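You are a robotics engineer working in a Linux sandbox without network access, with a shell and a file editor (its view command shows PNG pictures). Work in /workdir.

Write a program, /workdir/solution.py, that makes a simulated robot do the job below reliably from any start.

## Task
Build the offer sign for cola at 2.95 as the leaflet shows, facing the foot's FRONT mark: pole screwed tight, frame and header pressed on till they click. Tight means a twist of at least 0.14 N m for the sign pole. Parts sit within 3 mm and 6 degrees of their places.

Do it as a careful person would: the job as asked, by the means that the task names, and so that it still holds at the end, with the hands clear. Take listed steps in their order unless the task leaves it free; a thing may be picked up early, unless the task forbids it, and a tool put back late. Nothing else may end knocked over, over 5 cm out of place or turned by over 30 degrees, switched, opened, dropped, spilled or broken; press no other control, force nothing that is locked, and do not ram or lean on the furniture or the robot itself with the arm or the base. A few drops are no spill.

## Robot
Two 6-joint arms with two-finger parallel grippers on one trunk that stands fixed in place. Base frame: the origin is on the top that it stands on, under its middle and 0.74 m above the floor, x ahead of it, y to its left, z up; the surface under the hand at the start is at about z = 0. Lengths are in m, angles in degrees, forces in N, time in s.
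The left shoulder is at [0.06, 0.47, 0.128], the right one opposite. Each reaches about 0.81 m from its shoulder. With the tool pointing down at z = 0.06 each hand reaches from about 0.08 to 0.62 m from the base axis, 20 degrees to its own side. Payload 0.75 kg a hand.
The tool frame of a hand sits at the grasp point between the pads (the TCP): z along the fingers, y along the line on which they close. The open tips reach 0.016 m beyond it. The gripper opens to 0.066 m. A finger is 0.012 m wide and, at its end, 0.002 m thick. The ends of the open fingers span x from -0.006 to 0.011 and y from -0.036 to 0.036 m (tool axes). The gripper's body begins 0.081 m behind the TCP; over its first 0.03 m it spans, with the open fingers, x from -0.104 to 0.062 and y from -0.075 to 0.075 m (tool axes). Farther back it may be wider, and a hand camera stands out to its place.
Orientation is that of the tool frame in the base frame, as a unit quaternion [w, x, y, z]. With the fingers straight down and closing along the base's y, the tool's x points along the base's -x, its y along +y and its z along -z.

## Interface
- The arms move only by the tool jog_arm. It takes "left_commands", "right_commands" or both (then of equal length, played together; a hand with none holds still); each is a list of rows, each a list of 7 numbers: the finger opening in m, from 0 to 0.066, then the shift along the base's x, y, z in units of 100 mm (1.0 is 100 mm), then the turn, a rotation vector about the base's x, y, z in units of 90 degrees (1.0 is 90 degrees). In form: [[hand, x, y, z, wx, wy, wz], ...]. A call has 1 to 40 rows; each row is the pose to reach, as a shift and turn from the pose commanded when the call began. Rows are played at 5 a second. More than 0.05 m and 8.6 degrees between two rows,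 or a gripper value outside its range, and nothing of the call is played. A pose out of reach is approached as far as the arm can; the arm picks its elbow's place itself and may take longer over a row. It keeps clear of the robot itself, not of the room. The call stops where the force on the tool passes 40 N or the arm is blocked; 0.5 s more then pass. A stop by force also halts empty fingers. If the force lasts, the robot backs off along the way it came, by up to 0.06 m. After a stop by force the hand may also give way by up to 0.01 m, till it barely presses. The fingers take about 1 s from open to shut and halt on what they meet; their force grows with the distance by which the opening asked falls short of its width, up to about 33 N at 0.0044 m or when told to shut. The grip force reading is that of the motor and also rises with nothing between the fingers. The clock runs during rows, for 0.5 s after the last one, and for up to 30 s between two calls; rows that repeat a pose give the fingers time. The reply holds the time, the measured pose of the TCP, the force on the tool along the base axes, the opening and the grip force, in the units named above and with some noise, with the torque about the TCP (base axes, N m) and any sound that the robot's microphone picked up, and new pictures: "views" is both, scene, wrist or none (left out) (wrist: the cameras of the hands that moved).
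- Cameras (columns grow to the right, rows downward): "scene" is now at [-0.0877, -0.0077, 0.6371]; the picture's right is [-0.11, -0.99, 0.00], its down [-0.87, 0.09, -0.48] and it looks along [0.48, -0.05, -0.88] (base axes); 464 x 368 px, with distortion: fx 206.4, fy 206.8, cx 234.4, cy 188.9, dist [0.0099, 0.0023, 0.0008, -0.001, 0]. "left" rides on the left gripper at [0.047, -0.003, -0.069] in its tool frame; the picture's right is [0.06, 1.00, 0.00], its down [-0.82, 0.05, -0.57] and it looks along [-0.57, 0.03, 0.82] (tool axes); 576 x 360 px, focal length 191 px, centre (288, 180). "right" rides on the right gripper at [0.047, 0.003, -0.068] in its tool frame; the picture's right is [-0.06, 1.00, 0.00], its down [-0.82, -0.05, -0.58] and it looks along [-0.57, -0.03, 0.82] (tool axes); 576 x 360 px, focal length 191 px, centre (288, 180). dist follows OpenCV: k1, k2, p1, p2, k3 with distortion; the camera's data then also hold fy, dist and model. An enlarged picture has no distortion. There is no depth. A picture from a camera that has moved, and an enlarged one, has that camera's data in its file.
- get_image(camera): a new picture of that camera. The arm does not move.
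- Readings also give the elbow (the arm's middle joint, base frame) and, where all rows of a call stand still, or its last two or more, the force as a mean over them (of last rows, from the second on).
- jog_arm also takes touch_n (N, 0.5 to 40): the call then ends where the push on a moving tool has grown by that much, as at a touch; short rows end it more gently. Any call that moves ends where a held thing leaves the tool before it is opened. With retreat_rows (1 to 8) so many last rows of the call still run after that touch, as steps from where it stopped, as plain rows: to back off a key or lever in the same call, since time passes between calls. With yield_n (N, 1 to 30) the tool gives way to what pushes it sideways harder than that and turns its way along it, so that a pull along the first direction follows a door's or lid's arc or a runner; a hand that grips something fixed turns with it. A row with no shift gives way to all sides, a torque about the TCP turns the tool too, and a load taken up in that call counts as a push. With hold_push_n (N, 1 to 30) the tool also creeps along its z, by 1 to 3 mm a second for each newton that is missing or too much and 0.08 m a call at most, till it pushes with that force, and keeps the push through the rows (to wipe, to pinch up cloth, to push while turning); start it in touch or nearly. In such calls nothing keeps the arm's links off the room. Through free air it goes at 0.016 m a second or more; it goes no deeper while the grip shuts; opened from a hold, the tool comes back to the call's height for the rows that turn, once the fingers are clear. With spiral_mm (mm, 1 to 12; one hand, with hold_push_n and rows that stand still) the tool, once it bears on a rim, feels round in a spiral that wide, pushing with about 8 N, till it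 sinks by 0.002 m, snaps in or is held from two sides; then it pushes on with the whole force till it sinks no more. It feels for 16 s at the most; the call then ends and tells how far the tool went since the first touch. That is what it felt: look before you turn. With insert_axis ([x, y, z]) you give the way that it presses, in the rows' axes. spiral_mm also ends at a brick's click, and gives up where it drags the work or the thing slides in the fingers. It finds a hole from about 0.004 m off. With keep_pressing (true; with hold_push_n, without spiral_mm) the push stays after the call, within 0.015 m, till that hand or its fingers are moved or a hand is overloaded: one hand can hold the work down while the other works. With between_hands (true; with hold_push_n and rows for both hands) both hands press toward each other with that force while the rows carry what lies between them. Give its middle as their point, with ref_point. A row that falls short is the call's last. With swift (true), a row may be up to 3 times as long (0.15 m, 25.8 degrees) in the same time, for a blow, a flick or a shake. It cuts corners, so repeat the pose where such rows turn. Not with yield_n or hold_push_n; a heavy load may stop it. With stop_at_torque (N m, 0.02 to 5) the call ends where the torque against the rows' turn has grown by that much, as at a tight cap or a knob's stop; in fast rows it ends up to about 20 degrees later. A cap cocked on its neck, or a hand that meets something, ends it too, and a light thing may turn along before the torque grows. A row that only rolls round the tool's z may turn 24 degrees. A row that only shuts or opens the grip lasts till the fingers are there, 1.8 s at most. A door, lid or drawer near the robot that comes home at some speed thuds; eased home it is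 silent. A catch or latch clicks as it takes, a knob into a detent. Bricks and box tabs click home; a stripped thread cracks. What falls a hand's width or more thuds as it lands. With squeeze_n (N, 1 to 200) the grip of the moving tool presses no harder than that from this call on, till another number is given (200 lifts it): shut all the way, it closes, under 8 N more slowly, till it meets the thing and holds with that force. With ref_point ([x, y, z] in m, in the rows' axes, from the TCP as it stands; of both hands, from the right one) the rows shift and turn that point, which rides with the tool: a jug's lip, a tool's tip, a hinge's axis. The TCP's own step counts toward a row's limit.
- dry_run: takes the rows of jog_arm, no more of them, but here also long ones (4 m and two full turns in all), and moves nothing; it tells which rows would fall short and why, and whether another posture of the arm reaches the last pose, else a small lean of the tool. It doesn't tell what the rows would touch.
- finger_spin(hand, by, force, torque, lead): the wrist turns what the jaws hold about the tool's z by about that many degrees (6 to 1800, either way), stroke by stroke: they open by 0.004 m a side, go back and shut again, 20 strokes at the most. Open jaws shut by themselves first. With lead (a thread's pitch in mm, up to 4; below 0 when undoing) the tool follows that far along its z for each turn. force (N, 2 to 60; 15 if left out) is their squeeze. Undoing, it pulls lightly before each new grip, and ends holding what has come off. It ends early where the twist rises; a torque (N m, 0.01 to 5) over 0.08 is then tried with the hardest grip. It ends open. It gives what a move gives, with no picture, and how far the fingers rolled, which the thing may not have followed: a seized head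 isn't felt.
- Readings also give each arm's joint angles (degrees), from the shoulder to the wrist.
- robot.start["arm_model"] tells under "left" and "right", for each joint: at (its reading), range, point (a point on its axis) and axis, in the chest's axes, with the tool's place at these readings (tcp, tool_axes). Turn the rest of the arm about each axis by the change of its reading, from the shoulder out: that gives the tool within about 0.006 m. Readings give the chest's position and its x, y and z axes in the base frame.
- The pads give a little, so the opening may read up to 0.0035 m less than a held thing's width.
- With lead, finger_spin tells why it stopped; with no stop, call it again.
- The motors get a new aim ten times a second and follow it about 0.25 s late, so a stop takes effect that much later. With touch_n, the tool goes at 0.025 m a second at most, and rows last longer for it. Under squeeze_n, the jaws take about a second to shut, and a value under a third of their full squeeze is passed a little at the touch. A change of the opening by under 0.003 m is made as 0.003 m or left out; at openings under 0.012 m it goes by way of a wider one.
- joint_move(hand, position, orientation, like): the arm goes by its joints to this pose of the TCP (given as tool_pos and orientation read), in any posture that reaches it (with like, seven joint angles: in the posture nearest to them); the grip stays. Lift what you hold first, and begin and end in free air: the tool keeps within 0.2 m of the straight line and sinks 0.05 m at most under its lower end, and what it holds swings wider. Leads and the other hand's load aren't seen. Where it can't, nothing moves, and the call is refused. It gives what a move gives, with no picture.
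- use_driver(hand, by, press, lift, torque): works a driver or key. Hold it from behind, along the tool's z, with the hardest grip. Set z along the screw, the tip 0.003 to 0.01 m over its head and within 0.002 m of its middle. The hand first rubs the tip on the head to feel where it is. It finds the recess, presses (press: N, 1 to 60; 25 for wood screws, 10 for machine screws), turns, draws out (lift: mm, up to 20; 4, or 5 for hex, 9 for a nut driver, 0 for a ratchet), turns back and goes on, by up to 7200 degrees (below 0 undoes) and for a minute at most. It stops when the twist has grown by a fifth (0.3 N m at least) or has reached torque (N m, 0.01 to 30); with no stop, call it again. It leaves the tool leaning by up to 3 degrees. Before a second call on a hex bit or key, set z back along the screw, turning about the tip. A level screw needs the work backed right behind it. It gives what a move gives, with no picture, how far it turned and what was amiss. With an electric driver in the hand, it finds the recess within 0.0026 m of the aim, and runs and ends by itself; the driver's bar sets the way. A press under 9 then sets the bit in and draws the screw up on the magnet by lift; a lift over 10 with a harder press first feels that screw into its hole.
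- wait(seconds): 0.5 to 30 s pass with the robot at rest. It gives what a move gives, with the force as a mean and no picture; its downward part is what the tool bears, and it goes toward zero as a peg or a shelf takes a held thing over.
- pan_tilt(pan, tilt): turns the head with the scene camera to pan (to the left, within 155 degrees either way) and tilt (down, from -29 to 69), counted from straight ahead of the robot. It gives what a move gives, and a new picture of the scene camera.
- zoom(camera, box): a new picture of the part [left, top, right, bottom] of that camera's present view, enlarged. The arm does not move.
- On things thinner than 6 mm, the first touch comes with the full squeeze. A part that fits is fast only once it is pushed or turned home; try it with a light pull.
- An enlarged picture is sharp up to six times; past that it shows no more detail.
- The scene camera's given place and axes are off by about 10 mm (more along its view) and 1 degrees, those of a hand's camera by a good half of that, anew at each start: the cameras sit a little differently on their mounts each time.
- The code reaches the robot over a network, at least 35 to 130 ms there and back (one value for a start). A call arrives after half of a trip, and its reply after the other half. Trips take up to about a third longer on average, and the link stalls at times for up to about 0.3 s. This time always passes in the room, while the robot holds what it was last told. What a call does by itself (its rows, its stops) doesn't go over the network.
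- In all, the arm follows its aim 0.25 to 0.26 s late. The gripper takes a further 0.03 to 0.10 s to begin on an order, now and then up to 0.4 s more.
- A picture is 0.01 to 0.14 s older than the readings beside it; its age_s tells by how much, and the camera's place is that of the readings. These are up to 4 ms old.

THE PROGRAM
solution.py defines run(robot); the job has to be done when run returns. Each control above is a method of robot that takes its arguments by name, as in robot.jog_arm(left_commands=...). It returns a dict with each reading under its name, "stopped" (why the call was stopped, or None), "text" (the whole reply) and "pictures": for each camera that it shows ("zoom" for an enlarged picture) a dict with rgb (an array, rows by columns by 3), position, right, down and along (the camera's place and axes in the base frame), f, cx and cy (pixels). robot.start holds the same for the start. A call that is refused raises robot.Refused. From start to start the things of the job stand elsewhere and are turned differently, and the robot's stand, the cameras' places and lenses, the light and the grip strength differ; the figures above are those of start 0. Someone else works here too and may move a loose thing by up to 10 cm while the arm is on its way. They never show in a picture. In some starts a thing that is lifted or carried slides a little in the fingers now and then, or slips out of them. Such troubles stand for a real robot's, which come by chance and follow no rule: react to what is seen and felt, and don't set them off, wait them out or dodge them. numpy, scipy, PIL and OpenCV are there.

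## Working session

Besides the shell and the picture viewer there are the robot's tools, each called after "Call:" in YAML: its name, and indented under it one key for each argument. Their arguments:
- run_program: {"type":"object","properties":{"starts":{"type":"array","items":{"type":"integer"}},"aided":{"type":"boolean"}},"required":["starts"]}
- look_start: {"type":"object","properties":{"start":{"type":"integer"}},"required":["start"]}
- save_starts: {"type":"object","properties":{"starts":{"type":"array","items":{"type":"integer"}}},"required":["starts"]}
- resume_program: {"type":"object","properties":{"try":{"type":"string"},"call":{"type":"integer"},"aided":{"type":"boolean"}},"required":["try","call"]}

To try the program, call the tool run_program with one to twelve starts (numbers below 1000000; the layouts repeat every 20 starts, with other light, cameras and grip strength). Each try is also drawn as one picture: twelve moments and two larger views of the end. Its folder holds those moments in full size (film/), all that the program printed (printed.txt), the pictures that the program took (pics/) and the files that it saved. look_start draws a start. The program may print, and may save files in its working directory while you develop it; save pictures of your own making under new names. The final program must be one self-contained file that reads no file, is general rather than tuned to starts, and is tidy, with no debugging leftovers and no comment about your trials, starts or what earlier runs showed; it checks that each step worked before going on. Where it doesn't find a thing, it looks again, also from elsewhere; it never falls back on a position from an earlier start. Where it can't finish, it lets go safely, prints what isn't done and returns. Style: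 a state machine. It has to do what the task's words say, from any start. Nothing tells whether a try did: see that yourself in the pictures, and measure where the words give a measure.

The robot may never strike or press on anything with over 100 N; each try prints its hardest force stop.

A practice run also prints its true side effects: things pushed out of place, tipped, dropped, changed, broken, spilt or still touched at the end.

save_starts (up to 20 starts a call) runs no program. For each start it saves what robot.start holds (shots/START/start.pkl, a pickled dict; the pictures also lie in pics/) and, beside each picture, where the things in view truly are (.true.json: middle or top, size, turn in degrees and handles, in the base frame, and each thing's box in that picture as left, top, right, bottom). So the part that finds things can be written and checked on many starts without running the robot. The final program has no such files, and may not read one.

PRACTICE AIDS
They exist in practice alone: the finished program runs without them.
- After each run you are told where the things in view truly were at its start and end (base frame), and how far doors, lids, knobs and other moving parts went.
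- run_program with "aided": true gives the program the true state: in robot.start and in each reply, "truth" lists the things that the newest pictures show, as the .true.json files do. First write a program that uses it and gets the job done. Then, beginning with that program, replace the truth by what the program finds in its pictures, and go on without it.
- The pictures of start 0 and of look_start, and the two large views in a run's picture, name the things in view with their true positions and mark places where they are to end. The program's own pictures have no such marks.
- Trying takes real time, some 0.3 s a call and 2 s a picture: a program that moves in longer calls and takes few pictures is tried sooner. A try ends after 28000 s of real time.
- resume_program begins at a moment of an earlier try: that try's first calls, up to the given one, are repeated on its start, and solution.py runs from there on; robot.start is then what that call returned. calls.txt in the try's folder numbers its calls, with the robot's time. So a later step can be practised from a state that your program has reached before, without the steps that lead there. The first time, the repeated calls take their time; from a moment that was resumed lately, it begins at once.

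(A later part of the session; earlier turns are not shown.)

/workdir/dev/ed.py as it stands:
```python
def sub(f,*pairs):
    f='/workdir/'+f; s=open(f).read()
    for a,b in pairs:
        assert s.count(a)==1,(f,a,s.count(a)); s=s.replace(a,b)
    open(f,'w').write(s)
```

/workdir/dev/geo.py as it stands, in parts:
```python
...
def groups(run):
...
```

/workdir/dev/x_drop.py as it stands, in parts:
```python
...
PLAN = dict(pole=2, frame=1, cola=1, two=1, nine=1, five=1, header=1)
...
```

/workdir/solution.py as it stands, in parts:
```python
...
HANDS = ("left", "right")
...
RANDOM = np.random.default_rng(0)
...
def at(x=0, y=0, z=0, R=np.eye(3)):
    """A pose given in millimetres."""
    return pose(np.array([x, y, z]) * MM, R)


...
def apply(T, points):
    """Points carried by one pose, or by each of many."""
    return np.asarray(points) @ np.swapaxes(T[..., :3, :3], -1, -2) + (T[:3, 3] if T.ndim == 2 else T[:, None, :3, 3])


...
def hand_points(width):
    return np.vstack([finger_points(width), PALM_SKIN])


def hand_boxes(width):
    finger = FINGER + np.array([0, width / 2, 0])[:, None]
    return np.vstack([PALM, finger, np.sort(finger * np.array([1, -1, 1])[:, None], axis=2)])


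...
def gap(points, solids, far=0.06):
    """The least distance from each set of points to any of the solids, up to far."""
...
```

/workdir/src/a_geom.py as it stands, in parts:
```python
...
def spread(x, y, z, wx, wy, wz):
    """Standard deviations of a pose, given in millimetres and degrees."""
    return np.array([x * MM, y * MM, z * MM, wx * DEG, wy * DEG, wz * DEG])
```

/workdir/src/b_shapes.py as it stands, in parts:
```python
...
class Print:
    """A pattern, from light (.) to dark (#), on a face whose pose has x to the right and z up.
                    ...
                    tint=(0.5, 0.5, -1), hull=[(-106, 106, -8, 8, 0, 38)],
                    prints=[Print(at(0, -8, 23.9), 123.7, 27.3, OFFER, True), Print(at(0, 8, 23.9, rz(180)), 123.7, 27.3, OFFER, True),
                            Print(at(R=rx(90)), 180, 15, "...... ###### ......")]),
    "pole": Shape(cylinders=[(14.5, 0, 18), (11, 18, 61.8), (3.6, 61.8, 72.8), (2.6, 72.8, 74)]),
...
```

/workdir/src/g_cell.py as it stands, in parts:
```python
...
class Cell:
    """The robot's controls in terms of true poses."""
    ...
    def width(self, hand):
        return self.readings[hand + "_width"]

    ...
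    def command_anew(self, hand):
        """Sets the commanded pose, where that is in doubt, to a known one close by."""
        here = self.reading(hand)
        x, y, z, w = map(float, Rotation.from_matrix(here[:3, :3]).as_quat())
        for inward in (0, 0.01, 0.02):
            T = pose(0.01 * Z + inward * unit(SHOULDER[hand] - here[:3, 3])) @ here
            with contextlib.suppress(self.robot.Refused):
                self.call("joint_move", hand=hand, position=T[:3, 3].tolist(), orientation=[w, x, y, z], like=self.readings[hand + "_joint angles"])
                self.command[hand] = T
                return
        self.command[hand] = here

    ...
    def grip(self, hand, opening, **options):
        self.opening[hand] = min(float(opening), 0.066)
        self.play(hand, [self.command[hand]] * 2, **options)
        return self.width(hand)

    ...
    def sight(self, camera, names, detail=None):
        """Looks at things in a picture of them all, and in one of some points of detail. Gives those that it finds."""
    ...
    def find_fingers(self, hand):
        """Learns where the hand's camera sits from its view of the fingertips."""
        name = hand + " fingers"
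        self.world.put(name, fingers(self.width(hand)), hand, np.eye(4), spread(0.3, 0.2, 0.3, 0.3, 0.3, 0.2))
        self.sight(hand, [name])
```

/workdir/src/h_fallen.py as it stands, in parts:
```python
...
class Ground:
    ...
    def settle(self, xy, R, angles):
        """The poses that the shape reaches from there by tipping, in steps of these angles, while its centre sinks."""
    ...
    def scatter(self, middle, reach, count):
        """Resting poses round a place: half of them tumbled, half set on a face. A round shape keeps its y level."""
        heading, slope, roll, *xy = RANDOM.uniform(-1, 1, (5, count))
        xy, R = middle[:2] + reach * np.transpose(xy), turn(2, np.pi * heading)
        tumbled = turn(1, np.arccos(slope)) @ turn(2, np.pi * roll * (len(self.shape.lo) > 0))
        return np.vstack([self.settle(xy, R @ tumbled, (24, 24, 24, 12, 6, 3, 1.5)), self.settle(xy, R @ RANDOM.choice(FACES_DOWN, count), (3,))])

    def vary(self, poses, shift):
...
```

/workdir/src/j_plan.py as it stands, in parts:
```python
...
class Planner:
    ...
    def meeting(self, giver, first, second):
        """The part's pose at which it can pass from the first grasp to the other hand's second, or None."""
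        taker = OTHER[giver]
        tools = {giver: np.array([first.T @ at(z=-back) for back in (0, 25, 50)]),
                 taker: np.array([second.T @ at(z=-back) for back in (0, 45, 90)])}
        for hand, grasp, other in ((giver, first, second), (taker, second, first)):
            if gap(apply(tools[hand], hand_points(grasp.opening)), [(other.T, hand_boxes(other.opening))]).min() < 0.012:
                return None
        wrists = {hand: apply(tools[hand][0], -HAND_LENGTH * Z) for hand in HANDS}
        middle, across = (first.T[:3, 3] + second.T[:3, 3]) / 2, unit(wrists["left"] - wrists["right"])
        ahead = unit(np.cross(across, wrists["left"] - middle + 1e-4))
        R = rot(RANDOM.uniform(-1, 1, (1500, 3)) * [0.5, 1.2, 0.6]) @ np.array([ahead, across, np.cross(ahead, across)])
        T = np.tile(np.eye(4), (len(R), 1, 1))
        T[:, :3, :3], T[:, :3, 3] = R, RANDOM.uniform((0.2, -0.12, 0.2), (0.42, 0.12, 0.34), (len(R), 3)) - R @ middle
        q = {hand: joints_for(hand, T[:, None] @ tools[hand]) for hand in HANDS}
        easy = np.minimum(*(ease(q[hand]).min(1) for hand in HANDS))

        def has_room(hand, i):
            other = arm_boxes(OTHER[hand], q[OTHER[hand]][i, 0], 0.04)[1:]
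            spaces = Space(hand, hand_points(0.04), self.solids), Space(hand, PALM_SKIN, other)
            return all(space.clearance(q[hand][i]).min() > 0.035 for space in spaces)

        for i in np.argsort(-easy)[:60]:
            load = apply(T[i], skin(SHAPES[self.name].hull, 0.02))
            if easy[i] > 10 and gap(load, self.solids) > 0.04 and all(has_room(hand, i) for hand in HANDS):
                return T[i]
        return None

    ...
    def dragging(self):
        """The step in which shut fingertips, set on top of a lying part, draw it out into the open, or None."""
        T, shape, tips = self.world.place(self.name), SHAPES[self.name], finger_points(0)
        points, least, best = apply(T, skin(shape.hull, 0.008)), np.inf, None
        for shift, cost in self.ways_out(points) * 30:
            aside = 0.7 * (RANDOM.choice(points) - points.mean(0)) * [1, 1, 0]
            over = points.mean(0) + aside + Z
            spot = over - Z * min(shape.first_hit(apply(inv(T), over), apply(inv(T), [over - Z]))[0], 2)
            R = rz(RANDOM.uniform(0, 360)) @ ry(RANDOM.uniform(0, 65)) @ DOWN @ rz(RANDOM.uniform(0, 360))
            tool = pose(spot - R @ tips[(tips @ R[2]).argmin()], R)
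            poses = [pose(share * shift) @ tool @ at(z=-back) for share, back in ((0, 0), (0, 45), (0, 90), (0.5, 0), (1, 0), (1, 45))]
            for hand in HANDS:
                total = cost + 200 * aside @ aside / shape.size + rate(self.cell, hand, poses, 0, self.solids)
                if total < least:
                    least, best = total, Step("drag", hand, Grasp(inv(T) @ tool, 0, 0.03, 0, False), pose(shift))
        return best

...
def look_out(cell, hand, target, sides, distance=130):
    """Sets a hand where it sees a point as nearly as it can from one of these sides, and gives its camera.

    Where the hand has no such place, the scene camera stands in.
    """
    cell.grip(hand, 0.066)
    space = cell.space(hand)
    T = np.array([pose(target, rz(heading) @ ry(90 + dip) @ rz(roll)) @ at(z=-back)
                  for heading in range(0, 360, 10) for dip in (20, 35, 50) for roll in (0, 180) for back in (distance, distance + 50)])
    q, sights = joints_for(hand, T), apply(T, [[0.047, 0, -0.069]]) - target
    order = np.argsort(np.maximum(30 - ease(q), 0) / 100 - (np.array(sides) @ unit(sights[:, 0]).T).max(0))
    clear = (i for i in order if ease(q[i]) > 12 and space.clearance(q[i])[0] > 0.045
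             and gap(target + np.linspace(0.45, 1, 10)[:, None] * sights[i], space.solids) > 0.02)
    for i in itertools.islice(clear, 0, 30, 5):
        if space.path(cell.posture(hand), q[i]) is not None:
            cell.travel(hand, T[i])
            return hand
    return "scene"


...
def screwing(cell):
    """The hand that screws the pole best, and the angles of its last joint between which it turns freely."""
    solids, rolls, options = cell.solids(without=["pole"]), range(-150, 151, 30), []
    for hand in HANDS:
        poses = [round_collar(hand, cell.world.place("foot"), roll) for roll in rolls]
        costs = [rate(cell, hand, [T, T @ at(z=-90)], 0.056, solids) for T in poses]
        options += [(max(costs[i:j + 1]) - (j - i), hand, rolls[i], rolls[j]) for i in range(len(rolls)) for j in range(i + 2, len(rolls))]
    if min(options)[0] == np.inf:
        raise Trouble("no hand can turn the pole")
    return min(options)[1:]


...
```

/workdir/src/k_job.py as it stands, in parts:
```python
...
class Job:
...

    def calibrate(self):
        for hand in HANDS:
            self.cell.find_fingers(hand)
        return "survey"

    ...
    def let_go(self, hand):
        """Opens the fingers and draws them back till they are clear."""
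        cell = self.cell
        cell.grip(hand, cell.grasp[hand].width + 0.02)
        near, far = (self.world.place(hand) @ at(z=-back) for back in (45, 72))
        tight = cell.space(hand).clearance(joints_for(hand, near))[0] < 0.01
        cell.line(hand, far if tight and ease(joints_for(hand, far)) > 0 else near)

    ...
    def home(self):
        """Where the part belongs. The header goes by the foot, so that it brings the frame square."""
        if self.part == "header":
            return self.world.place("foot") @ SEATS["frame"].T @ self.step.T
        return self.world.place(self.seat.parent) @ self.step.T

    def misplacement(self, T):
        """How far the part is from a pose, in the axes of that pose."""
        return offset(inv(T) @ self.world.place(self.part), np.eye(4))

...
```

```bash
cd /workdir && cat > /tmp/e.py <<'E'
exec(open('dev/ed.py').read())
sub('src/b_shapes.py',('OFFER, True), Print(at(0, 8,','OFFER, True),\n                            Print(at(0, 8,'))
sub('src/g_cell.py',('orientation=[w, x, y, z], like=','orientation=[w, x, y, z],\n                          like='))
sub('src/h_fallen.py',('6, 3, 1.5)), self.settle(xy, R @ RANDOM','6, 3, 1.5)),\n                          self.settle(xy, R @ RANDOM'))
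sub('src/j_plan.py',
('''            if gap(apply(tools[hand], hand_points(grasp.opening)), [(other.T, hand_boxes(other.opening))]).min() < 0.012:
''','''            points = apply(tools[hand], hand_points(grasp.opening))
            if gap(points, [(other.T, hand_boxes(other.opening))]).min() < 0.012:
'''),
('at(z=-back) for share, back in','at(z=-back)\n                     for share, back in'),
('''                  for heading in range(0, 360, 10) for dip in (20, 35, 50) for roll in (0, 180) for back in (distance, distance + 50)])
''','''                  for heading in range(0, 360, 10) for dip in (20, 35, 50)
                  for roll in (0, 180) for back in (distance, distance + 50)])
'''),
('rolls[i], rolls[j]) for i in','rolls[i], rolls[j])\n                    for i in'))
sub('src/k_job.py',
('''        for name in self.NOPE''','') if False else
('''    def calibrate(self):
        for hand in HANDS:
''','''    def calibrate(self):
        for hand in HANDS:
'''))
E
python3 /tmp/e.py; awk 'length>120 {print FILENAME":"FNR": "$0}' src/*.py; python3 dev/mk.py final; export OMP_NUM_THREADS=1 OPENBLAS_NUM_THREADS=1; python3 - <<'E'
import glob,numpy as np
def load(d):
    g={}
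    exec(''.join(open(f).read() for f in sorted(glob.glob(d+'/[a-y]_*.py'))),g); return g
a,b=load('/workdir/dev/src_v11'),load('/workdir/src')
for k in a['GRASPS']:
    A,B=a['GRASPS'][k],b['GRASPS'][k]
    print(k,len(A),len(B),all(np.allclose(x.T,y.T) and x[1:]==y[1:] for x,y in zip(A,B)))
print(all(np.allclose(a['SHAPES'][k].corners,b['SHAPES'][k].corners) and a['SHAPES'][k].tint==b['SHAPES'][k].tint and a['SHAPES'][k].wires==b['SHAPES'][k].wires for k in a['SHAPES']))
E
sed -n '/^# -* the job/,$p' solution.py | head -250
```

```text
pole 178 178 True
frame 84 84 True
header 150 150 True
cola 124 124 True
two 224 224 True
nine 224 224 True
five 224 224 True
True
# ---------------------------------------------------------------- the job

SETBACKS, REPEATS, CHOICES = 12, 5, 40
SEARCH = ((0, 0), (0, 0), (0, 1), (0, -1), (1, 0), (-1, 0))
GRIP_SLACK = spread(2.5, 0.3, 3, 0.6, 3, 0.6)
SLIDE = spread(1, 0.05, 1, 0.15, 2, 0.15)
NUDGE = spread(1, 1, 0, 0, 0, 0.7)
ALIGNED = spread(0.6, 0.5, 3, 0.7, 0.7, 0.5)
SNUG, TIGHT = 0.14, 0.24


class Job:
    """The state machine: each state is a method that gives the name of the next one.

    calibrate -> survey -> choose, which plans the next step for the part in turn:
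        pick, drag or hand_over till the part is held as it goes on, then mount -> press,
        screw for the pole, and check; finish when every part has passed its check.
    A setback in any state leads to recover, and too many of them to give_up.
    """

    def __init__(self, robot):
        self.cell = Cell(robot)
        self.world, self.finder = self.cell.world, Survey(self.cell)
        self.todo, self.unknown = list(SEATS), ["leaflet", "foot", "holder", "frame", "header", "tiles", "pole"]
        self.step, self.watcher, self.setbacks, self.choices = None, "scene", [], 0
        self.amiss = False  # the part is on its seat, but perhaps not home
        self.unread = False  # it is not known which way round the tile is

    def run(self, state="calibrate"):
        while state != "done":
            try:
                state = getattr(self, state)()
            except Exception as trouble:
                print(f"Setback in {state}: {trouble}.")
                self.setbacks.append(trouble)
                if state in ("give_up", "finish"):
                    state = {"give_up": "finish", "finish": "done"}[state]
                else:
                    state = "recover" if len(self.setbacks) < SETBACKS and self.repeats < REPEATS else "give_up"
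        print("Not done: " + ", ".join(self.todo) + "." if self.todo else "The sign is built.")

    @property
    def part(self):
        return self.todo[0]

    @property
    def seat(self):
        return SEATS[self.part]

    @property
    def repeats(self):
        """How often the last setback has come up with this part."""
        return [*map(str, self.setbacks)].count(str(self.setbacks[-1]))

    # States

    def calibrate(self):
        for hand in HANDS:
            self.cell.find_fingers(hand)
        return "survey"

    def survey(self):
        while self.unknown:
            if not self.finder.find(self.unknown[0]) and self.unknown[0] not in self.world.things:
                raise Trouble(f"no camera shows the {self.unknown[0]}")
            self.unknown.pop(0)
        return "choose"

    def choose(self):
        if not self.todo:
            return "finish"
        self.choices += 1
        if self.choices > CHOICES:
            return "give_up"
        if self.is_on() and self.part == "pole":
            return "screw"
        if self.is_on() and not self.amiss:
            return "check"
        self.step = Planner(self.cell, self.part).next_step(self.unread)
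        if self.step.state in ("pick", "drag"):
            self.finder.remember(self.part)
        if self.step.state != "hand_over":
            self.cell.park(OTHER[self.step.hand])
        return self.step.state

    def pick(self):
        hand, stuck = self.step.hand, self.is_on() and self.seat.clicks
        if not self.reach_for_part():
            return "choose"
        self.take_hold(hand, self.step.grasp)
        if stuck:
            self.step = self.step._replace(T=self.seat.T)
            return "press"
        self.amiss = self.cell.clicked = False
        self.cell.line(hand, at(z=55) @ self.world.place(hand))
        self.in_hand(hand)
        return "choose"

    def drag(self):
        cell, (_, hand, grasp, shift) = self.cell, self.step
        if not self.reach_for_part():
            return "choose"
        T = self.world.place(self.part) @ grasp.T
        cell.grip(hand, 0)
        cell.arrive(hand, T @ at(z=-16), T @ at(z=-45), spread(2, 2, 2, 2, 2, 2))
        cell.line(hand, T, 0.005)
        for share in (0, 0.1, 0.4, 0.7, 1):
            cell.push(hand, pose(share * shift[:3, 3]) @ at(z=-3) @ T, -10 * Z)
        cell.line(hand, at(z=3) @ shift @ T, 0.005)
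        cell.line(hand, shift @ T @ at(z=-45))
        self.world.put(self.part, SHAPES[self.part], None, shift @ self.world.place(self.part), FALLEN)
        self.finder.fallen.pop(self.part, None)
        self.lose(self.part)
        return "survey"

    def hand_over(self):
        cell, world = self.cell, self.world
        _, taker, grasp, T = self.step
        giver = OTHER[taker]
        cell.park(taker)
        cell.travel(giver, T @ inv(world.relative(self.part)))
        self.in_hand(giver)
        if self.part in TILES:
            tile = world.place(self.part)
            camera = look_out(cell, taker, apply(tile, 33 * MM * Z), [-tile[:3, 1]] + [tile[:3, 1]] * (not self.unread))
            self.see(camera, self.part)
            if self.unread and not cell.reads(camera, self.part):
                raise Trouble(f"the print of the {self.part} does not show")
            self.unread = False
            if np.abs(offset(world.place(self.part), tile)[3:]).max() > 25 * DEG:
                return "choose"
        cell.grip(taker, grasp.opening)
        cell.travel(taker, world.place(self.part) @ grasp.T @ at(z=-90))
        self.see(taker, self.part)
        self.take_hold(taker, grasp)
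        self.let_go(giver)
        self.in_hand(taker)
        return "choose"

    def mount(self):
        cell, world, name, seat, hand = self.cell, self.world, self.part, self.seat, self.step.hand
        cell.travel(hand, self.over_seat(seat.entry + 45))
        self.post_watcher()
        world.doubt("foot", 5 * NUDGE)
        self.watch()
        self.come_over_seat(seat.entry + 32, (seat.berth, 0))
        for aside in SEARCH:
            self.line_up(aside)
            T, cell.clicked = self.over_seat(0, aside), False
            cell.push(hand, at(z=max(seat.entry - 11, 0)) @ T, -6 * seat.clicks * Z)
            self.touched()
            if cell.clicked or self.has_entered() or self.clicks_in_on_release():
                return "press"
            cell.line(hand, at(z=seat.entry + 15) @ T)
        raise Trouble(f"the {name} does not enter its place")

    def press(self):
        """Takes the part to the bottom of its seat, presses it home (anew if it is amiss), squares it and lets go."""
        cell, world, name, seat, hand = self.cell, self.world, self.part, self.seat, self.step.hand
        T, square = self.over_seat(0), self.home() @ inv(world.relative(name))
        earlier, cell.clicked = cell.clicked, cell.clicked and not self.amiss
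        if not cell.clicked:
            cell.line(hand, T, 0.005)
        for force in range(12, 48, 5) if seat.clicks else [3]:
            if not cell.clicked and cell.readings[hand + "_force"][2] < 35:
                cell.push(hand, T, -force * Z)
        cell.clicked |= earlier
        if seat.clicks and not cell.clicked:
            raise Trouble(f"the {name} does not click")
        world.put(name, SHAPES[name], seat.parent, self.step.T, spread(0.5, 0.5, 2, 0.5, 0.5, 1))
        self.touched(3 if self.amiss else 1)
        self.amiss = False
        cell.line(hand, square, 0.005)
        self.let_go(hand)
        return "choose"

    def screw(self):
        """Turns the pole by its collar, stroke by stroke, till it is snug, and then slowly till it is tight."""
        cell, world = self.cell, self.world
        hand, first, last = screwing(cell)
        self.step, self.watcher = self.step._replace(hand=hand, T=at(z=18)), "scene"
        cell.park(OTHER[hand])
        cell.grip(hand, 0.056)
        cell.travel(hand, round_collar(hand, world.place("foot"), first) @ at(z=-90))
        self.see(hand, "foot")
        cell.line(hand, round_collar(hand, world.place("foot"), first) @ at(z=-20))
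        turned, snug = 0, False
        while turned < 6 * 360:
            self.see(hand, "foot")
            T = round_collar(hand, world.place("foot"), first)
            cell.arrive(hand, T, T @ at(z=-20), spread(1, 1, 2, 1, 1, 10))
            if cell.grip(hand, 0, squeeze_n=200 if snug else 20) < 0.024:
                raise Missing("pole")
            stroke, pace, torque = (45, 1.5, TIGHT) if snug else (last - first, 12, SNUG)
            stopped = cell.roll(hand, stroke, pace, stop_at_torque=torque)
            angle = cell.posture(hand)[5] / DEG - first
            cell.grip(hand, 0.056, squeeze_n=200)
            world.doubt("foot", 2 * NUDGE)
            if snug and stopped:
                world.put("pole", SHAPES["pole"], "foot", self.step.T, spread(0.1, 0.1, 2, 0.2, 0.2, 1))
                cell.line(hand, T @ at(z=-75))
                return "check"
            cell.roll(hand, -angle, 22)
            turned, snug = turned + max(angle, 45), stopped
        raise Trouble("the pole does not come tight")

    def check(self):
        self.post_watcher()
        self.watch()
        self.amiss = (np.abs(self.misplacement(self.home())) > spread(2.5, 2.5, 2, 4, 4, 4)).any()
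        if self.amiss:
            raise Trouble(f"the {self.part} does not sit in its place")
        self.todo.pop(0)
        self.watcher, self.setbacks, self.choices, self.cell.clicked = "scene", [], 0, False
        return "choose"

    def recover(self):
        """Backs off, and notes what has to be looked for again."""
        cell, world, trouble = self.cell, self.world, self.setbacks[-1]
        self.watcher = "scene"
        for hand in sorted(HANDS, key=lambda hand: len(world.carried(hand))):
            self.back_off(hand)
            if self.repeats > 1:
                world.distrust(hand)
                cell.command_anew(hand)
        if isinstance(trouble, Missing) and trouble.name in world.things:
            root = world.lineage(trouble.name)[-1]
            again = len(self.setbacks) > 1 and str(self.setbacks[-2]) == str(trouble)
            if root == "foot":
                self.touched(10)
            if root in HANDS:
                world.doubt(trouble.name, SLIP)
            elif trouble.name == self.part and (again or trouble.name in self.finder.fallen):
                self.lose(trouble.name)
            else:
                self.unknown.append(root)
        unseen = isinstance(trouble, Missing) and trouble.name == self.part
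        return "start_over" if any(map(world.carried, HANDS)) and self.repeats % (2 if unseen else 4) == 0 else "survey"

    def start_over(self):
        """Sets down a part that gives trouble in the hand, to find and take it anew."""
        self.set_down(self.world.things[self.part].parent)
        self.lose(self.part)
        return "survey"

    def give_up(self):
        for hand in HANDS:
            self.back_off(hand)
            if self.world.carried(hand):
                self.set_down(hand)
```

```bash
cd /workdir && python3 - <<'E'
import glob,re,numpy as np,collections
np.set_printoptions(precision=1,suppress=True,linewidth=150)
R=collections.defaultdict(list); F=[]
for f in sorted(glob.glob('runs/0[34]*/printed.txt')):
    st=None
    for l in open(f):
        m=re.match(r'== (\w+) (\w*)',l)
        if m: st=m.groups()
        m=re.search(r'MISPLACED \[(.*?)\]',l)
        if m and st and st[0]=='check': R[st[1]].append([float(x) for x in m[1].split()])
        m=re.search(r'sees \w+ fingers: q (\S+).*',l)
        if m: F.append(float(m[1]))
for k,v in R.items():
    v=np.array(v); print(k,len(v),'mean',v.mean(0),'sd',v.std(0),'max',np.abs(v).max(0),'z sorted top',np.sort(v[:,2])[-5:],np.sort(v[:,2])[:3])
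print(len(F),np.sort(F)[:10]*100)
E
grep -l "does not sit" runs/0[34]*/printed.txt
```

```text
pole 33 mean [-0.  -0.   0.2 -0.   0.   0. ] sd [0.  0.  0.2 0.1 0.1 0. ] max [0.1 0.1 0.9 0.2 0.1 0. ] z sorted top [0.3 0.5 0.6 0.9 0.9] [-0.1  0.   0. ]
frame 38 mean [ 0.  -0.1  0.9  0.1  0.  -0. ] sd [0.2 0.2 0.7 0.2 0.1 0.3] max [0.5 0.7 2.7 0.6 0.1 1. ] z sorted top [2.2 2.4 2.6 2.7 2.7] [0.1 0.2 0.3]
cola 30 mean [-0.2  0.1  0.2  0.   0.  -0. ] sd [0.3 0.3 0.3 0.4 0.1 0.1] max [0.6 0.9 1.2 1.4 0.2 0.4] z sorted top [0.5 0.6 0.7 0.7 1.2] [-0.5 -0.4 -0.2]
two 30 mean [-0.  -0.   0.1 -0.  -0.   0.1] sd [0.3 0.2 0.3 0.2 0.2 0.2] max [0.6 0.5 0.6 0.3 0.3 1. ] z sorted top [0.5 0.5 0.5 0.5 0.5] [-0.6 -0.4 -0.3]
nine 30 mean [ 0.1 -0.1  0.3  0.   0.   0. ] sd [0.3 0.2 0.3 0.2 0.1 0.2] max [0.5 0.6 0.8 0.6 0.3 0.9] z sorted top [0.5 0.6 0.6 0.6 0.8] [-0.4 -0.3 -0.1]
five 30 mean [0.2 0.  0.1 0.  0.  0.1] sd [0.3 0.3 0.4 0.2 0.2 0.3] max [0.5 1.  1.4 0.7 0.3 0.7] z sorted top [0.6 0.7 0.7 0.8 1.4] [-0.5 -0.5 -0.5]
header 32 mean [ 0.  -0.   0.3 -0.   0.   0. ] sd [0.2 0.3 0.2 0.4 0.1 0.2] max [0.4 0.8 0.7 1.2 0.2 0.4] z sorted top [0.6 0.6 0.6 0.7 0.7] [-0.1 -0.  -0. ]
72 [50. 80. 81. 85. 85. 86. 89. 91. 91. 91.]
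runs/049_start207/printed.txt
```

```bash
cd /workdir && cat > /tmp/e.py <<'E'
exec(open('dev/ed.py').read())
sub('src/k_job.py',
('''    def calibrate(self):
        for hand in HANDS:
            self.cell.find_fingers(hand)
''','''    def calibrate(self):
        """Has each hand's camera find its own fingertips, if need be at another opening."""
        for hand in HANDS:
            if not self.cell.find_fingers(hand):
                self.cell.grip(hand, 0.05)
                self.cell.find_fingers(hand)
'''),
('''        self.amiss = (np.abs(self.misplacement(self.home())) > spread(2.5, 2.5, 2, 4, 4, 4)).any()
''','''        tolerance = spread(2.5, 2.5, 3 if self.cell.clicked else 2, 4, 4, 4)
        self.amiss = (np.abs(self.misplacement(self.home())) > tolerance).any()
'''))
sub('src/g_cell.py',
('''        """Learns where the hand's camera sits from its view of the fingertips."""
''','''        """Learns where the hand's camera sits from its view of the fingertips. Tells whether they showed."""
'''),
('''        self.sight(hand, [name])
''','''        return bool(self.sight(hand, [name]))
'''))
E
python3 /tmp/e.py; cat > dev/x_fing.py <<'E'
_ff = Cell.find_fingers
def find_fingers(self, hand):
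    return self.width(hand) < 0.06 and _ff(self, hand)
Cell.find_fingers = find_fingers
PLAN.update(pole=1, frame=1, cola=0, two=1, nine=0, five=1, header=1)
E
python3 dev/mk.py dev/x_drop.py dev/x_fing.py
```

```text
(no output)
```

Call:
run_program:
  starts: [103,112]

```text
start 103: the program ran to its end; ended at 1807 s after 970 calls; force stops 0; side effects: none; picture: runs/052_start103/film.png
truly, at the start (base frame, m): sign foot middle [0.263, -0.104, 0.016], turned -92.0 degrees; cola tile middle [0.373, -0.271, 0.043], turned -66.0 degrees; number two tile middle [0.359, -0.377, 0.043], turned -66.0 degrees; number nine tile middle [0.3, -0.379, 0.043], turned -66.0 degrees; number five tile middle [0.318, -0.282, 0.043], turned -66.0 degrees; sign pole middle [0.118, -0.047, 0.013], turned 48.0 degrees; price frame middle [0.275, 0.15, 0.042], turned -90.0 degrees; sign header middle [0.407, 0.133, 0.008], turned -100.0 degrees; number three tile middle [0.276, -0.324, 0.043], turned -66.0 degrees; number seven tile middle [0.338, -0.33, 0.043], turned -66.0 degrees; tea tile middle [0.405, -0.344, 0.043], turned -66.0 degrees; tile holder middle [0.338, -0.33, 0.011], turned -66.0 degrees; leaflet middle [0.595, -0.153, 0.133], turned -90.0 degrees
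truly, at the end (base frame, m): sign foot middle [0.263, -0.104, 0.016], turned -92.0 degrees; cola tile middle [0.265, -0.043, 0.131], turned -92.0 degrees; number two tile middle [0.263, -0.099, 0.131], turned -92.0 degrees; number nine tile middle [0.261, -0.143, 0.131], turned -92.0 degrees; number five tile middle [0.261, -0.181, 0.131], turned -92.0 degrees; sign pole middle [0.263, -0.104, 0.055], turned 18.0 degrees; price frame middle [0.263, -0.104, 0.123], turned -92.0 degrees; sign header middle [0.263, -0.104, 0.176], turned 88.0 degrees; number seven tile middle [0.331, -0.333, 0.043], turned -66.0 degrees; tea tile middle [0.397, -0.347, 0.043], turned -66.0 degrees; number three tile middle [0.268, -0.327, 0.043], turned -66.0 degrees; tile holder middle [0.331, -0.333, 0.011], turned -66.0 degrees; leaflet middle [0.595, -0.153, 0.133], turned -90.0 degrees
MISPLACED [ 3.9 -0.6 52.2 -0.9 -0.4 -1.2] in hand [ 0.2  0.1 -1.9 -0.   0.6  0.2]
    #942 arrive right: [-1.4  0.2  0.4] [-0.7  0.2  0.1] [-1.1 -0.   0.8] [-0.2 -0.6 -0.7] [-0.4 -0.  -0.3  0.1 -0.1 -0.2]
    #943 arrive right: [ 0.2  0.4  0.4  0.  -0.1 -0. ]
    #946 right sees foot: q 0.99 off [ 0.3  0.6  0.2  0.1 -0.  -0.2] chi 0 
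    #946 right sees frame: q 0.00 off [0. 0. 0. 0. 0. 0.] chi 0 REJECTED
    #946 right sees header: q 0.88 off [-0.   0.2 -1.2  0.4 -0.   0.1] chi 1 
    #949 left sees foot: q 0.99 off [ 0.3 -0.  -0.   0.  -0.1  0. ] chi 1 
    #949 left sees frame: q 1.00 off [ 0.   0.2  0.1  0.   0.  -0. ] chi 1 
    #949 left sees header: q 0.93 off [ 0.1  1.   0.3 -0.4 -0.2 -0. ] chi 0 SLID1 from q 0.77
      frame on foot [-0.1 -0.3  1.   0.3  0.   0.3]
    #949 MISPLACED [-0.3  0.  14.1  0.2 -0.3  0.2] in hand [ 1.3  0.2 -1.5 -0.2  0.5  0.1]
      there? True [-0.3  0.  -0.9  0.2 -0.3  0.2]
    #950 arrive right: [ 0.2 -0.4 -0.3  0.1  0.1 -0.2]
    #951 push -6: off [ 0.5 -0.4  1.5  0.1 -0.2  0.1] F [0.3, 0.3, 14.0]
    #954 right sees foot: q 0.99 off [ 0.1  0.1  0.  -0.  -0.  -0.1] chi 0 
    #954 right sees frame: q 0.00 off [0. 0. 0. 0. 0. 0.] chi 0 REJECTED
    #954 right sees header: q 0.90 off [-0.1  0.1 -1.1  0.4 -0.   0. ] chi 1 
    #957 left sees foot: q 0.99 off [-0.1 -0.1 -0.  -0.   0.   0. ] chi 0 
    #957 left sees frame: q 1.05 off [-0.1 -0.1 -0.1  0.1 -0.  -0.1] chi 1 
    #957 left sees header: q 1.11 off [-0.2 -0.5  0.  -0.3 -0.4  0.1] chi 1 
      frame on foot [-0.1 -0.3  1.   0.3  0.   0.2]
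    #957 MISPLACED [0.6 0.7 1.2 0.5 0.1 0.3] in hand [ 0.8  0.3 -1.3 -0.4  0.5  0. ]
== press header #957 t=1785.1 cpu=417 
    #959 jog_arm t=1789.8 stopped=None | heard: snap
    #959 push -12: off [ 0.5 -0.8  0.1 -0.  -0.   0. ] F [3.0, 4.3, 14.2]
== check header #962 t=1794.4 cpu=417 
    #965 right sees foot: q 0.88 off [ 0.  -0.5  0.1 -0.1 -0.  -0.1] chi 0 
    #965 right sees frame: q 0.00 off [ 0. -0.  0. -0.  0.  0.] chi 0 REJECTED
    #965 right sees header: q 0.97 off [ 0.5 -0.5 -0.3  0.1  0.2  0.1] chi 1 
    #968 left sees foot: q 0.99 off [-0.   0.7 -0.   0.   0.   0.1] chi 1 
    #968 left sees frame: q 1.06 off [-0.  -0.  -0.2  0.  -0.   0.1] chi 1 
    #968 left sees header: q 1.10 off [ 0.1 -0.2  0.3 -0.  -0.1  0.1] chi 0 
      frame on foot [-0.1 -0.3  1.   0.3  0.   0.2]
    #968 MISPLACED [ 0.1  0.2  0.2  0.  -0.   0.1]  [ 0.1  0.2  0.2  0.  -0.   0.1]
== finish  #968 t=1797.4 cpu=419 
The sign is built.

start 112: the program ran to its end; ended at 2253 s after 939 calls; force stops 0; side effects: none; picture: runs/052_start112/film.png
truly, at the start (base frame, m): sign foot middle [0.181, -0.011, 0.016], turned -36.0 degrees; cola tile middle [0.183, -0.216, 0.043], turned -101.0 degrees; number two tile middle [0.112, -0.296, 0.043], turned -101.0 degrees; number nine tile middle [0.062, -0.265, 0.043], turned -101.0 degrees; number five tile middle [0.131, -0.194, 0.043], turned -101.0 degrees; sign pole middle [0.035, 0.12, 0.013], turned 129.0 degrees; price frame middle [0.241, 0.212, 0.008], turned 102.0 degrees; sign header middle [0.339, 0.235, 0.019], turned -92.0 degrees; leaflet middle [0.496, -0.012, 0.133], turned -97.0 degrees; tea tile middle [0.168, -0.294, 0.043], turned -101.0 degrees; number seven tile middle [0.121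, -0.245, 0.043], turned -101.0 degrees; tile holder middle [0.121, -0.245, 0.011], turned -101.0 degrees; number three tile middle [0.073, -0.206, 0.043], turned -101.0 degrees
truly, at the end (base frame, m): sign foot middle [0.181, -0.011, 0.016], turned -36.0 degrees; cola tile middle [0.133, 0.024, 0.131], turned -36.0 degrees; number two tile middle [0.177, -0.008, 0.131], turned -36.0 degrees; number nine tile middle [0.214, -0.034, 0.131], turned -37.0 degrees; number five tile middle [0.126, -0.208, 0.046], turned -101.0 degrees; sign pole middle [0.181, -0.011, 0.055], turned 22.0 degrees; price frame middle [0.181, -0.011, 0.123], turned -36.0 degrees; sign header middle [0.181, -0.011, 0.176], turned -36.0 degrees; tea tile middle [0.166, -0.299, 0.043], turned -100.0 degrees; number seven tile middle [0.119, -0.251, 0.043], turned -100.0 degrees; tile holder middle [0.119, -0.25, 0.011], turned -100.0 degrees; number three tile middle [0.07, -0.211, 0.043], turned -100.0 degrees
 0. 0. 0. 0.] chi 0 REJECTED
    #890 right sees frame: q 0.98 off [ 4.  -2.3  0.5  0.2 -0.1 -0.5] chi 1 
    #890 right sees header: q 0.99 off [ 4.2 -0.9 -1.   0.9 -0.3 -0.1] chi 5 
      frame on foot [-0.1 -0.1  0.6  0.  -0.   0.2]
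    #890 MISPLACED [ 1.4 -3.1 52.5  0.4 -0.1  0.3] in hand [-0.4 -0.4 -1.3  0.9  0.6  0. ]
    #895 DROP header from [186.9  -6.6 231.7]
Setback in mount: the left arm was stopped.
== recover header #897 t=2170.8 cpu=730 
== survey header #902 t=2186.5 cpu=731 
    #903 changes at [276.6  20.3 147.9] [331.1 234.6 133.1]
    #904 scene sees foot: q 1.17 off [-0.1 -1.4  0.  -0.   0.   0.2] chi 0 
    #904 scene sees holder: q 0.82 off [-1.8 -4.5 -0.1  0.   0.   0.3] chi 5 
    #909 examined header by scene: best 0.96 flipped 0.00 elsewhere 0.75 on frame mid [184.3  -9.7 177.9] z [-0. -0.  1.] y [0.6 0.8 0. ] cpu 738
    #909 scene sees header: q 1.06 off [ 0.7 -0.9  1.8  0.2 -0.2  0.1] chi 1 
== pick header #909 t=2186.5 cpu=739 left pad [ 0.  0. 27.] z [ 0.5  0.  -0.9] x [0.9 0.  0.5] open 36
    #913 left sees foot: q 1.16 off [ 0.3  1.1 -0.8  0.1  0.2 -0.2] chi 0 
    #913 left sees header: q 0.95 off [ 0.7  0.1 -0.9 -0.1  0.2 -0.1] chi 0 
    #916 left sees header: q 0.92 off [-0.5  0.4  0.   0.   0.1  0. ] chi 0 
      there? False [ -1.8  -1.4 -24.6   0.7  -0.3   0.2]
    #919 arrive left: [ 0.3 -1.8  0.6] [-2.3 -1.2  0.7] [ 0.9 -0.4  1.1 -0.   0.   0.1]
    #921 left sees header: q 0.94 off [-0.2 -0.  -0.4 -0.1 -0.2  0. ] chi 0 
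      there? True [ 0.9 -0.5  1.3 -0.  -0.   0.1]
    #923 left shut on 14.8 force 32.6
== press header #923 t=2221.8 cpu=740 
    #925 push -12: off [ 0.8  0.3 -0.4  0.1 -0.3  0. ] F [0.2, -5.7, 16.5]
    #926 jog_arm t=2227.0 stopped=None | heard: snap
    #926 push -17: off [ 1.2  0.1 -1.3  0.2 -0.2 -0. ] F [3.3, -11.6, 18.7]
== check header #929 t=2232.8 cpu=740 
    #934 left sees foot: q 1.14 off [ 0.4 -0.1  0.7 -0.   0.1 -0. ] chi 0 
    #934 left sees frame: q 0.00 off [0. 0. 0. 0. 0. 0.] chi 0 REJECTED
    #934 left sees header: q 0.94 off [-0.6  0.4 -1.1 -0.1 -0.1 -0.1] chi 1 
    #937 right sees foot: q 0.00 off [0. 0. 0. 0. 0. 0.] chi 0 REJECTED
    #937 right sees frame: q 0.93 off [-2.4 -0.4 -0.   0.1  0.   0.4] chi 1 
    #937 right sees header: q 0.95 off [ 0.1 -0.5  0.9  0.  -0.   0.4] chi 1 
      frame on foot [-0.  -0.1  0.6  0.  -0.   0. ]
    #937 MISPLACED [ 0.2  0.1  0.2 -0.  -0.   0.1]  [ 0.2  0.1  0.2 -0.  -0.   0.1]
== finish  #937 t=2241.1 cpu=742 
The sign is built.
```

```bash
cd /workdir && python3 dev/sum.py 052 | cut -c1-1500; grep -n "fingers" runs/052_start1*/printed.txt | cut -c1-150; awk '/== pick five/{p=1} /== pick header/{p=0} p' runs/052_start112/printed.txt | grep -v "arrive\|there?\|sees foot\|sees frame\|sees header" | cut -c1-200 | head -90
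```

```text
===== 052_start103 arrivals 56 tries 109 of 7: 0 
 pole#23l {Setback in mount: the left arm was stopped.} RECOVER#44 <#54 s:pole q0.70 [-5.8 -4 -2.2 0 -4.5 -13.3] > 
 pole#54l HO p0:z0.1/5N p-3:z-0.2/8N 
 frame#186l HO {Setback in mount: the right arm was stopped.} RECOVER#228 
 frame#238r HO HO p-6:z0.3/11N snap p-12:z0.8/17N 
 cola#349r p0:z-0.2/2N p-3:z-0.4/8N 
 two#407r thud, thud {Setback in mount: the right arm was stopped.} RECOVER#435 
 two#448r HO HO p0:z-0.1/2N p-3:z-0.3/10N 
 nine#569r p0:z-1.3/2N p-3:z-0.2/13N 
 five#629r thud {Setback in mount: the right arm was stopped.} RECOVER#648 
 five#668r HO {Setback in hand_over: the print of the five does not show.} RECOVER#691 HO {Setback in hand_over: the print of the five does not show.} RECOVER#703 HO {Setback in hand_over: the print of the five does not show.} RECOVER#717 HO {Setback in hand_over: the print of the five does not show.} RECOVER#731 
 five#752r HO HO p0:z-0.6/2N p-3:z-0.1/11N 
 header#866l HO {Setback in hand_over: the left arm was stopped.} RECOVER#883 
 header#892l HO <#949 l:header q0.93 [0.1 1 0.3 -0.4 -0.2 0 ] SLID1 from q 0.77> p-6:z1.5/14N snap p-12:z0.1/14N t=1797.4 {The sign is built.}
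===== 052_start112 arrivals 35 tries 94 of 7: 2 
 pole#22l {Setback in mount: the left arm was stopped.} RECOVER#41 
 pole#50l p0:z1.2/0N p-3:z-0.3/7N 
 frame#175l {Setback in pick: the left arm was stopped.} RECOVER#190 
 frame#199l HO p-6:z11.3/28N snap 
 cola#279r p0:z-4.6/2N p-3:z0.1/4N 
 two#339r {Setback in pick: the right arm was stopped.} RECOVER#355 
 two#365r HO p0:z2/2N p-3:z5/3N 
 nine#458r p0:z2.8/2N p-3:z3.8/1N 
 five#519r {Setback in pick: the right arm was stopped.} RECOVER#536 
 five#546r {Setback in pick: the five is not where it was.} RECOVER#549 
 five#586r {Setback in pick: the five is not where it was.} RECOVER#589 
 five#602r 
 five#606r {Setback in pick: the five is not where it was.} RECOVER#609 {Setback in survey: no camera shows the five.} RECOVER#652 
 five#675r {Setback in pick: the five is not where it was.} RECOVER#678 {Setback in survey: no camera shows the five.} RECOVER#714 {Setback in survey: no camera shows the five.} RECOVER#772 {Setback in survey: no camera shows the five.} RECOVER#808 {Setback in survey: no camera shows the five.} GIVE_UP#863 
 header#866l {Setback in mount: the left arm was stopped.} RECOVER#897 
 header#909l p-12:z-0.4/16N snap p-17:z-1.3/19N t=2241.1 {The sign is built.}
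runs/052_start103/printed.txt:1:    #3 left sees left fingers: q 0.94 off [ 2.1 -1.  -3.7 -0.2 -0.1 -0.1] chi 1 
runs/052_start103/printed.txt:2:    #6 right sees right fingers: q 0.98 off [-12.    2.8  11.2   0.6  -0.2   0.4] chi 12 
runs/052_start112/printed.txt:1:    #3 left sees left fingers: q 0.97 off [-5.1  1.3  3.9  0.2 -0.2 -0.3] chi 2 
runs/052_start112/printed.txt:2:    #6 right sees right fingers: q 0.98 off [-0.9  3.4  1.5  0.  -0.2  0.3] chi 1 
== pick five #519 t=910.2 cpu=137 right pad [ 0.  0. 60.] z [ 0.  0. -1.] x [1. 0. 0.] open 24
    #523 right sees holder: q 0.89 off [-1.5 -1.   0.1 -0.   0.1  0.6] chi 0 
    #523 right sees five: q 0.86 off [ 0.   0.  -0.3 -0.  -0.1 -0. ] chi 0 
    #526 right sees five: q 0.95 off [ 0.4 -0.4 -0.3 -0.1  0.   0.1] chi 0 
    #531 right sees five: q 0.87 off [-0.5 -0.3  0.2  0.1  0.   0. ] chi 0 
    #533 right shut on 2.7 force 32.6
    ARMED five 5
    #534 DROP five from [ 132.9 -198.4   84.4]
Setback in pick: the right arm was stopped.
== recover five #536 t=936.1 cpu=138 
== survey five #539 t=942.3 cpu=138 
    #540 changes at [ 186.8 -178.4   13.2] [ 167.3 -348.    14.1] [ 138.2 -224.2   48.9] [ 134.3 -159.9   13.9] [  78.6 -156.9   24. ] [  83.  -216.1   14.5]
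    #541 scene sees holder: q 0.82 off [-0.8 -4.6 -1.  -0.1  0.1  0.6] chi 3 
    #542 scene sees holder: q 0.75 off [ 0.1 -0.2 -0.1 -0.1 -0.1  0.1] chi 0 
    #543 scene sees holder: q 0.82 off [ 0.1 -0.3 -0.8  0.  -0.  -0. ] chi 0 
    #544 scene sees holder: q 0.77 off [-0.1  0.  -0.  -0.   0.   0.1] chi 0 
    #545 scene sees holder: q 0.85 off [ 0.1 -0.3 -0.5  0.  -0.  -0. ] chi 0 
    #546 scene sees holder: q 0.73 off [ 0.2 -0.1 -0.1 -0.2  0.1  0.1] chi 0 
    #546 examined five by scene: best 0.66 flipped 0.66 elsewhere 0.28 on None mid [ 128.1 -211.7   52.1] z [ 0.5  0.  -0.9] y [0.8 0.4 0.4] cpu 171
    #546 scene sees five: q 0.68 off [-0.3  1.1 -0.3 -2.1 -0.8 -0.6] chi 1 
== pick five #546 t=942.3 cpu=172 right pad [0. 0. 6.] z [0.5 0.  0.9] x [-0.9  0.   0.5] open 24
    #549 right sees holder: q 0.89 off [ 1.   2.4 -1.3  0.2 -0.  -0.2] chi 2 
    #549 examined five by right: best 0.33 flipped 0.00 elsewhere 0.24 on holder mid [ 131.  -201.7   41.2] z [ 0. -0.  1.] y [ 1.  -0.2 -0. ] cpu 177
Setback in pick: the five is not where it was.
== recover five #549 t=983.1 cpu=177 
== survey five #551 t=993.9 cpu=177 
    #552 changes at [ 192.7 -298.9   11.9] [ 175.1 -344.5   22.3] [ 190.7 -178.1    9.6] [ 117.3 -225.4   48.2] [ 118.1 -341.2   13.6] [ 133.  -160.5   10.7] [  80.7 -155.2   22.6]
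    #555 right sees holder: q 0.51 off [ 2.6  2.3  1.5 -0.2 -0.  -0.1] chi 8 
    #555 examined five by right: best 0.36 flipped 0.36 elsewhere 0.11 on None mid [ 103.5 -216.2   50.7] z [-0.5  0.3 -0.8] y [-0.6  0.6  0.6] cpu 182
    #560 right sees holder: q 0.56 off [-0.9 -1.8  0.  -0.   0.1  0.2] chi 2 
    #560 examined five by right: best 0.18 flipped 0.18 elsewhere 0.07 on None mid [  85.  -150.7   33.5] z [-0.  0.  1.] y [-0.6 -0.8  0. ] cpu 187
    #565 right sees holder: q 0.89 off [-2.4  1.  -0.8  0.2  0.4  0. ] chi 0 
    #565 examined five by right: best 0.07 flipped 0.07 elsewhere 0.00 on None mid [ 152.4 -344.    17.6] z [1.  0.1 0.1] y [ 0.1 -0.9  0.5] cpu 191
    #569 left sees holder: q 0.91 off [ 1.7 -3.   3.8 -0.6 -0.1  0.1] chi 1 
    #569 examined five by left: best 0.37 flipped 0.36 elsewhere 0.00 on None mid [ 145.2 -340.6   37.6] z [-0.8  0.1 -0.5] y [ 0.3  0.9 -0.2] cpu 195
    #573 right sees holder: q 0.74 off [0.2 0.1 0.  0.2 0.2 0. ] chi 1 
    #573 examined five by right: best 0.28 flipped 0.23 elsewhere 0.10 on None mid [ 113.  -212.7   47. ] z [-0.6  0.2 -0.8] y [ 0.7 -0.2 -0.6] cpu 202
    #578 right sees holder: q 0.00 off [0. 0. 0. 0. 0. 0.] chi 0 REJECTED
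    #578 examined five by right: best 0.18 flipped 0.17 elsewhere 0.00 on None mid [237.9 -26.6  17.3] z [-0.8  0.6  0. ] y [ 0. -0.  1.] cpu 207
    #582 left sees holder: q 0.78 off [-3.8 -1.4 -0.7  0.1  0.2 -0.2] chi 3 
    #582 examined five by left: best 0.34 flipped 0.00 elsewhere 0.16 on holder mid [ 132.6 -201.9   46.6] z [ 0.1 -0.1  1. ] y [ 1.  -0.2 -0.1] cpu 210
    #586 right sees holder: q 0.71 off [ 1.4  0.6  0.4  0.   0.1 -0.1] chi 2 
    #586 examined five by right: best 0.68 flipped 0.67 elsewhere 0.21 on None mid [  94.3 -214.6   87. ] z [ 0.8 -0.6 -0.3] y [-0.6 -0.8  0.1] cpu 218
    #586 right sees five: q 0.68 off [-0.2 -0.2 -0.1 -2.1  1.3  0.5] chi 1 
== pick five #586 t=1098.1 cpu=219 right pad [ 9.  0. 59.] z [-0.7  0.  -0.7] x [ 0.7  0.  -0.7] open 24
    #589 right sees holder: q 0.94 off [-2.   0.1  0.5 -0.3  0.1  0.5] chi 1 
    #589 examined five by right: best 0.28 flipped 0.00 elsewhere 0.24 on holder mid [ 129.3 -203.    44. ] z [-0.1 -0.1  1. ] y [1.  0.  0.1] cpu 223
Setback in pick: the five is not where it was.
== recover five #589 t=1112.5 cpu=223 
== survey five #593 t=1122.9 cpu=223 
    #594 changes at [ 411.3 -481.3   12.9] [ 192.7 -299.9   13.6] [ 175.4 -171.7   21.1] [ 166.6 -341.1   22.9] [ 137.1 -213.7   51.7] [ 116.5 -341.5   10.1] [  76.2 -156.    27.1] [  83.6 -214.7   14
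    #595 scene sees holder: q 0.79 off [-1.6 -2.8 -0.7 -0.1  0.2 -0.1] chi 4 
    #596 scene sees holder: q 0.74 off [ 0.  -0.7 -0.  -0.1 -0.1  0. ] chi 0 
    #597 scene sees holder: q 0.76 off [-0.3 -0.1 -0.  -0.1  0.1 -0. ] chi 0 
    #598 scene sees holder: q 0.94 off [-0.1  0.2 -0.1  0.   0.   0.1] chi 0 
    #599 scene sees holder: q 0.84 off [ 0.3 -0.4 -0.7  0.1  0.  -0. ] chi 0 
    #600 scene sees holder: q 0.79 off [-0.1 -0.1 -0.  -0.   0.  -0.1] chi 0 
    #601 scene sees holder: q 0.85 off [ 0.2 -0.2 -0.7  0.1 -0.   0.1] chi 0 
    #602 scene sees holder: q 0.74 off [ 0.1 -0.2 -0.1 -0.1  0.1  0. ] chi 0 
    #602 examined five by scene: best 0.61 flipped 0.52 elsewhere 0.26 on None mid [ 132.1 -216.8   30.3] z [ 0.4 -0.9 -0.1] y [-0.7 -0.2 -0.7] cpu 267
    #602 scene sees five: q 0.61 off [ 0.2 -0.3  0.1  1.   0.8  0.1] chi 0 
== pick five #602 t=1122.9 cpu=268 right pad [ 9.  0. 14.] z [-0.9  0.   0.5] x [-0.5  0.  -0.9] open 24
    #605 right sees holder: q 0.64 off [ 0.7  1.8  0.   0.  -0.  -0.1] chi 0 
    #605 examined five by right: best 0.59 flipped 0.59 elsewhere 0.39 on None mid [ 146.1 -222.4   51.4] z [-0.5 -0.1  0.9] y [-0.9  0.1 -0.5] cpu 272
    #605 right sees five: q 0.59 off [ 1.7 -1.3 -0.4  0.9  0.5 -1. ] chi 1 
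    #606 right reads five: False turned [0. 0. 0.]
== pick five #606 t=1177.8 cpu=273 right pad [ 9.  0. 59.] z [ 0.  0. -1.] x [-1.  0.  0.] open 24
    #609 right sees holder: q 0.94 off [-1.2  1.3 -0.2  0.2  0.2  0.3] chi 0 
    #609 examined five by right: best 0.31 flipped 0.00 elsewhere 0.23 on holder mid [ 131.3 -204.7   42.2] z [ 0.  -0.1  1. ] y [ 1.  -0.3 -0. ] cpu 278
Setback in pick: the five is not where it was.
== recover five #609 t=1190.8 cpu=278 
== survey five #613 t=1202.3 cpu=278 
    #614 changes at [ 184.  -169.4   19.8] [ 170.1 -340.7   19.6] [ 118.6 -224.2   49.4] [ 135.  -159.6   11. ] [  76.1 -155.6   23.9]
    #617 right sees holder: q 0.55 off [ 1.9  1.1 -0.4  0.1 -0.1 -0.1] chi 1 
    #617 examined five by right: best 0.34 flipped 0.34 elsewhere 0.07 on None mid [ 109.4 -213.1   50. ] z [ 0.5 -0.2  0.8] y [-0.8  0.2  0.6] cpu 283
    #622 right sees holder: q 0.54 off [-0.2 -0.1 -0.   0.   0.  -0.1] chi 0 
    #622 examined five by right: best 0.19 flipped 0.19 elsewhere 0.09 on None mid [  90.1 -152.7   33.2] z [0. 0. 1.] y [-0.5 -0.8  0. ] cpu 288
    #627 right sees holder: q 0.69 off [-0.2  0.4  0.   0.   0.  -0.2] chi 0 
    #627 examined five by right: best 0.32 flipped 0.32 elsewhere 0.07 on None mid [ 110.4 -214.1   50.7] z [ 0.5 -0.2  0.8] y [-0.8  0.2  0.6] cpu 295
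    #632 right sees holder: q 0.00 off [0. 0. 0. 0. 0. 0.] chi 0 REJECTED
    #632 examined five by right: best 0.13 flipped 0.13 elsewhere 0.00 on None mid [256.  -48.   14.7] z [0.6 0.8 0. ] y [-0.8  0.6  0.1] cpu 300
    #636 left sees holder: q 0.84 off [-1.5 -1.5 -0.6 -0.  -0.1  0.4] chi 1 
    #636 examined five by left: best 0.14 flipped 0.14 elsewhere 0.09 on None mid [256.3 -30.4  30.9] z [-0.6 -0.8  0. ] y [-0.8  0.6 -0. ] cpu 304
    #640 right sees holder: q 0.72 off [ 1.   0.4  0.3  0.   0.1 -0.3] chi 1 
    #640 examined five by right: best 0.55 flipped 0.55 elsewhere 0.17 on None mid [  98.3 -213.6   83. ] z [-0.7  0.6  0.3] y [-0.6 -0.8  0.2] cpu 312
    #644 left sees holder: q 0.78 off [ 0.6 -2.6  4.1 -0.4  0.3  0.3] chi 1 
    #644 examined five by left: best 0.41 flipped 0.40 elsewhere 0.27 on None mid [ 135.7 -212.2   36.5] z [-0.3  1.  -0. ] y [0.8 0.2 0.6] cpu 321
    #648 right sees holder: q 0.00 off [0. 0. 0. 0. 0. 0.] chi 0 REJECTED
    #648 examined five by right: best 0.21 flipped 0.20 elsewhere -0.00 on None mid [246.9 -40.3  14. ] z [-0.6 -0.8 -0. ] y [ 0.1 -0.1  1. ] cpu 330
    #652 left sees holder: q 0.00 off [0. 0. 0. 0. 0. 0.] chi 0 REJECTED
```

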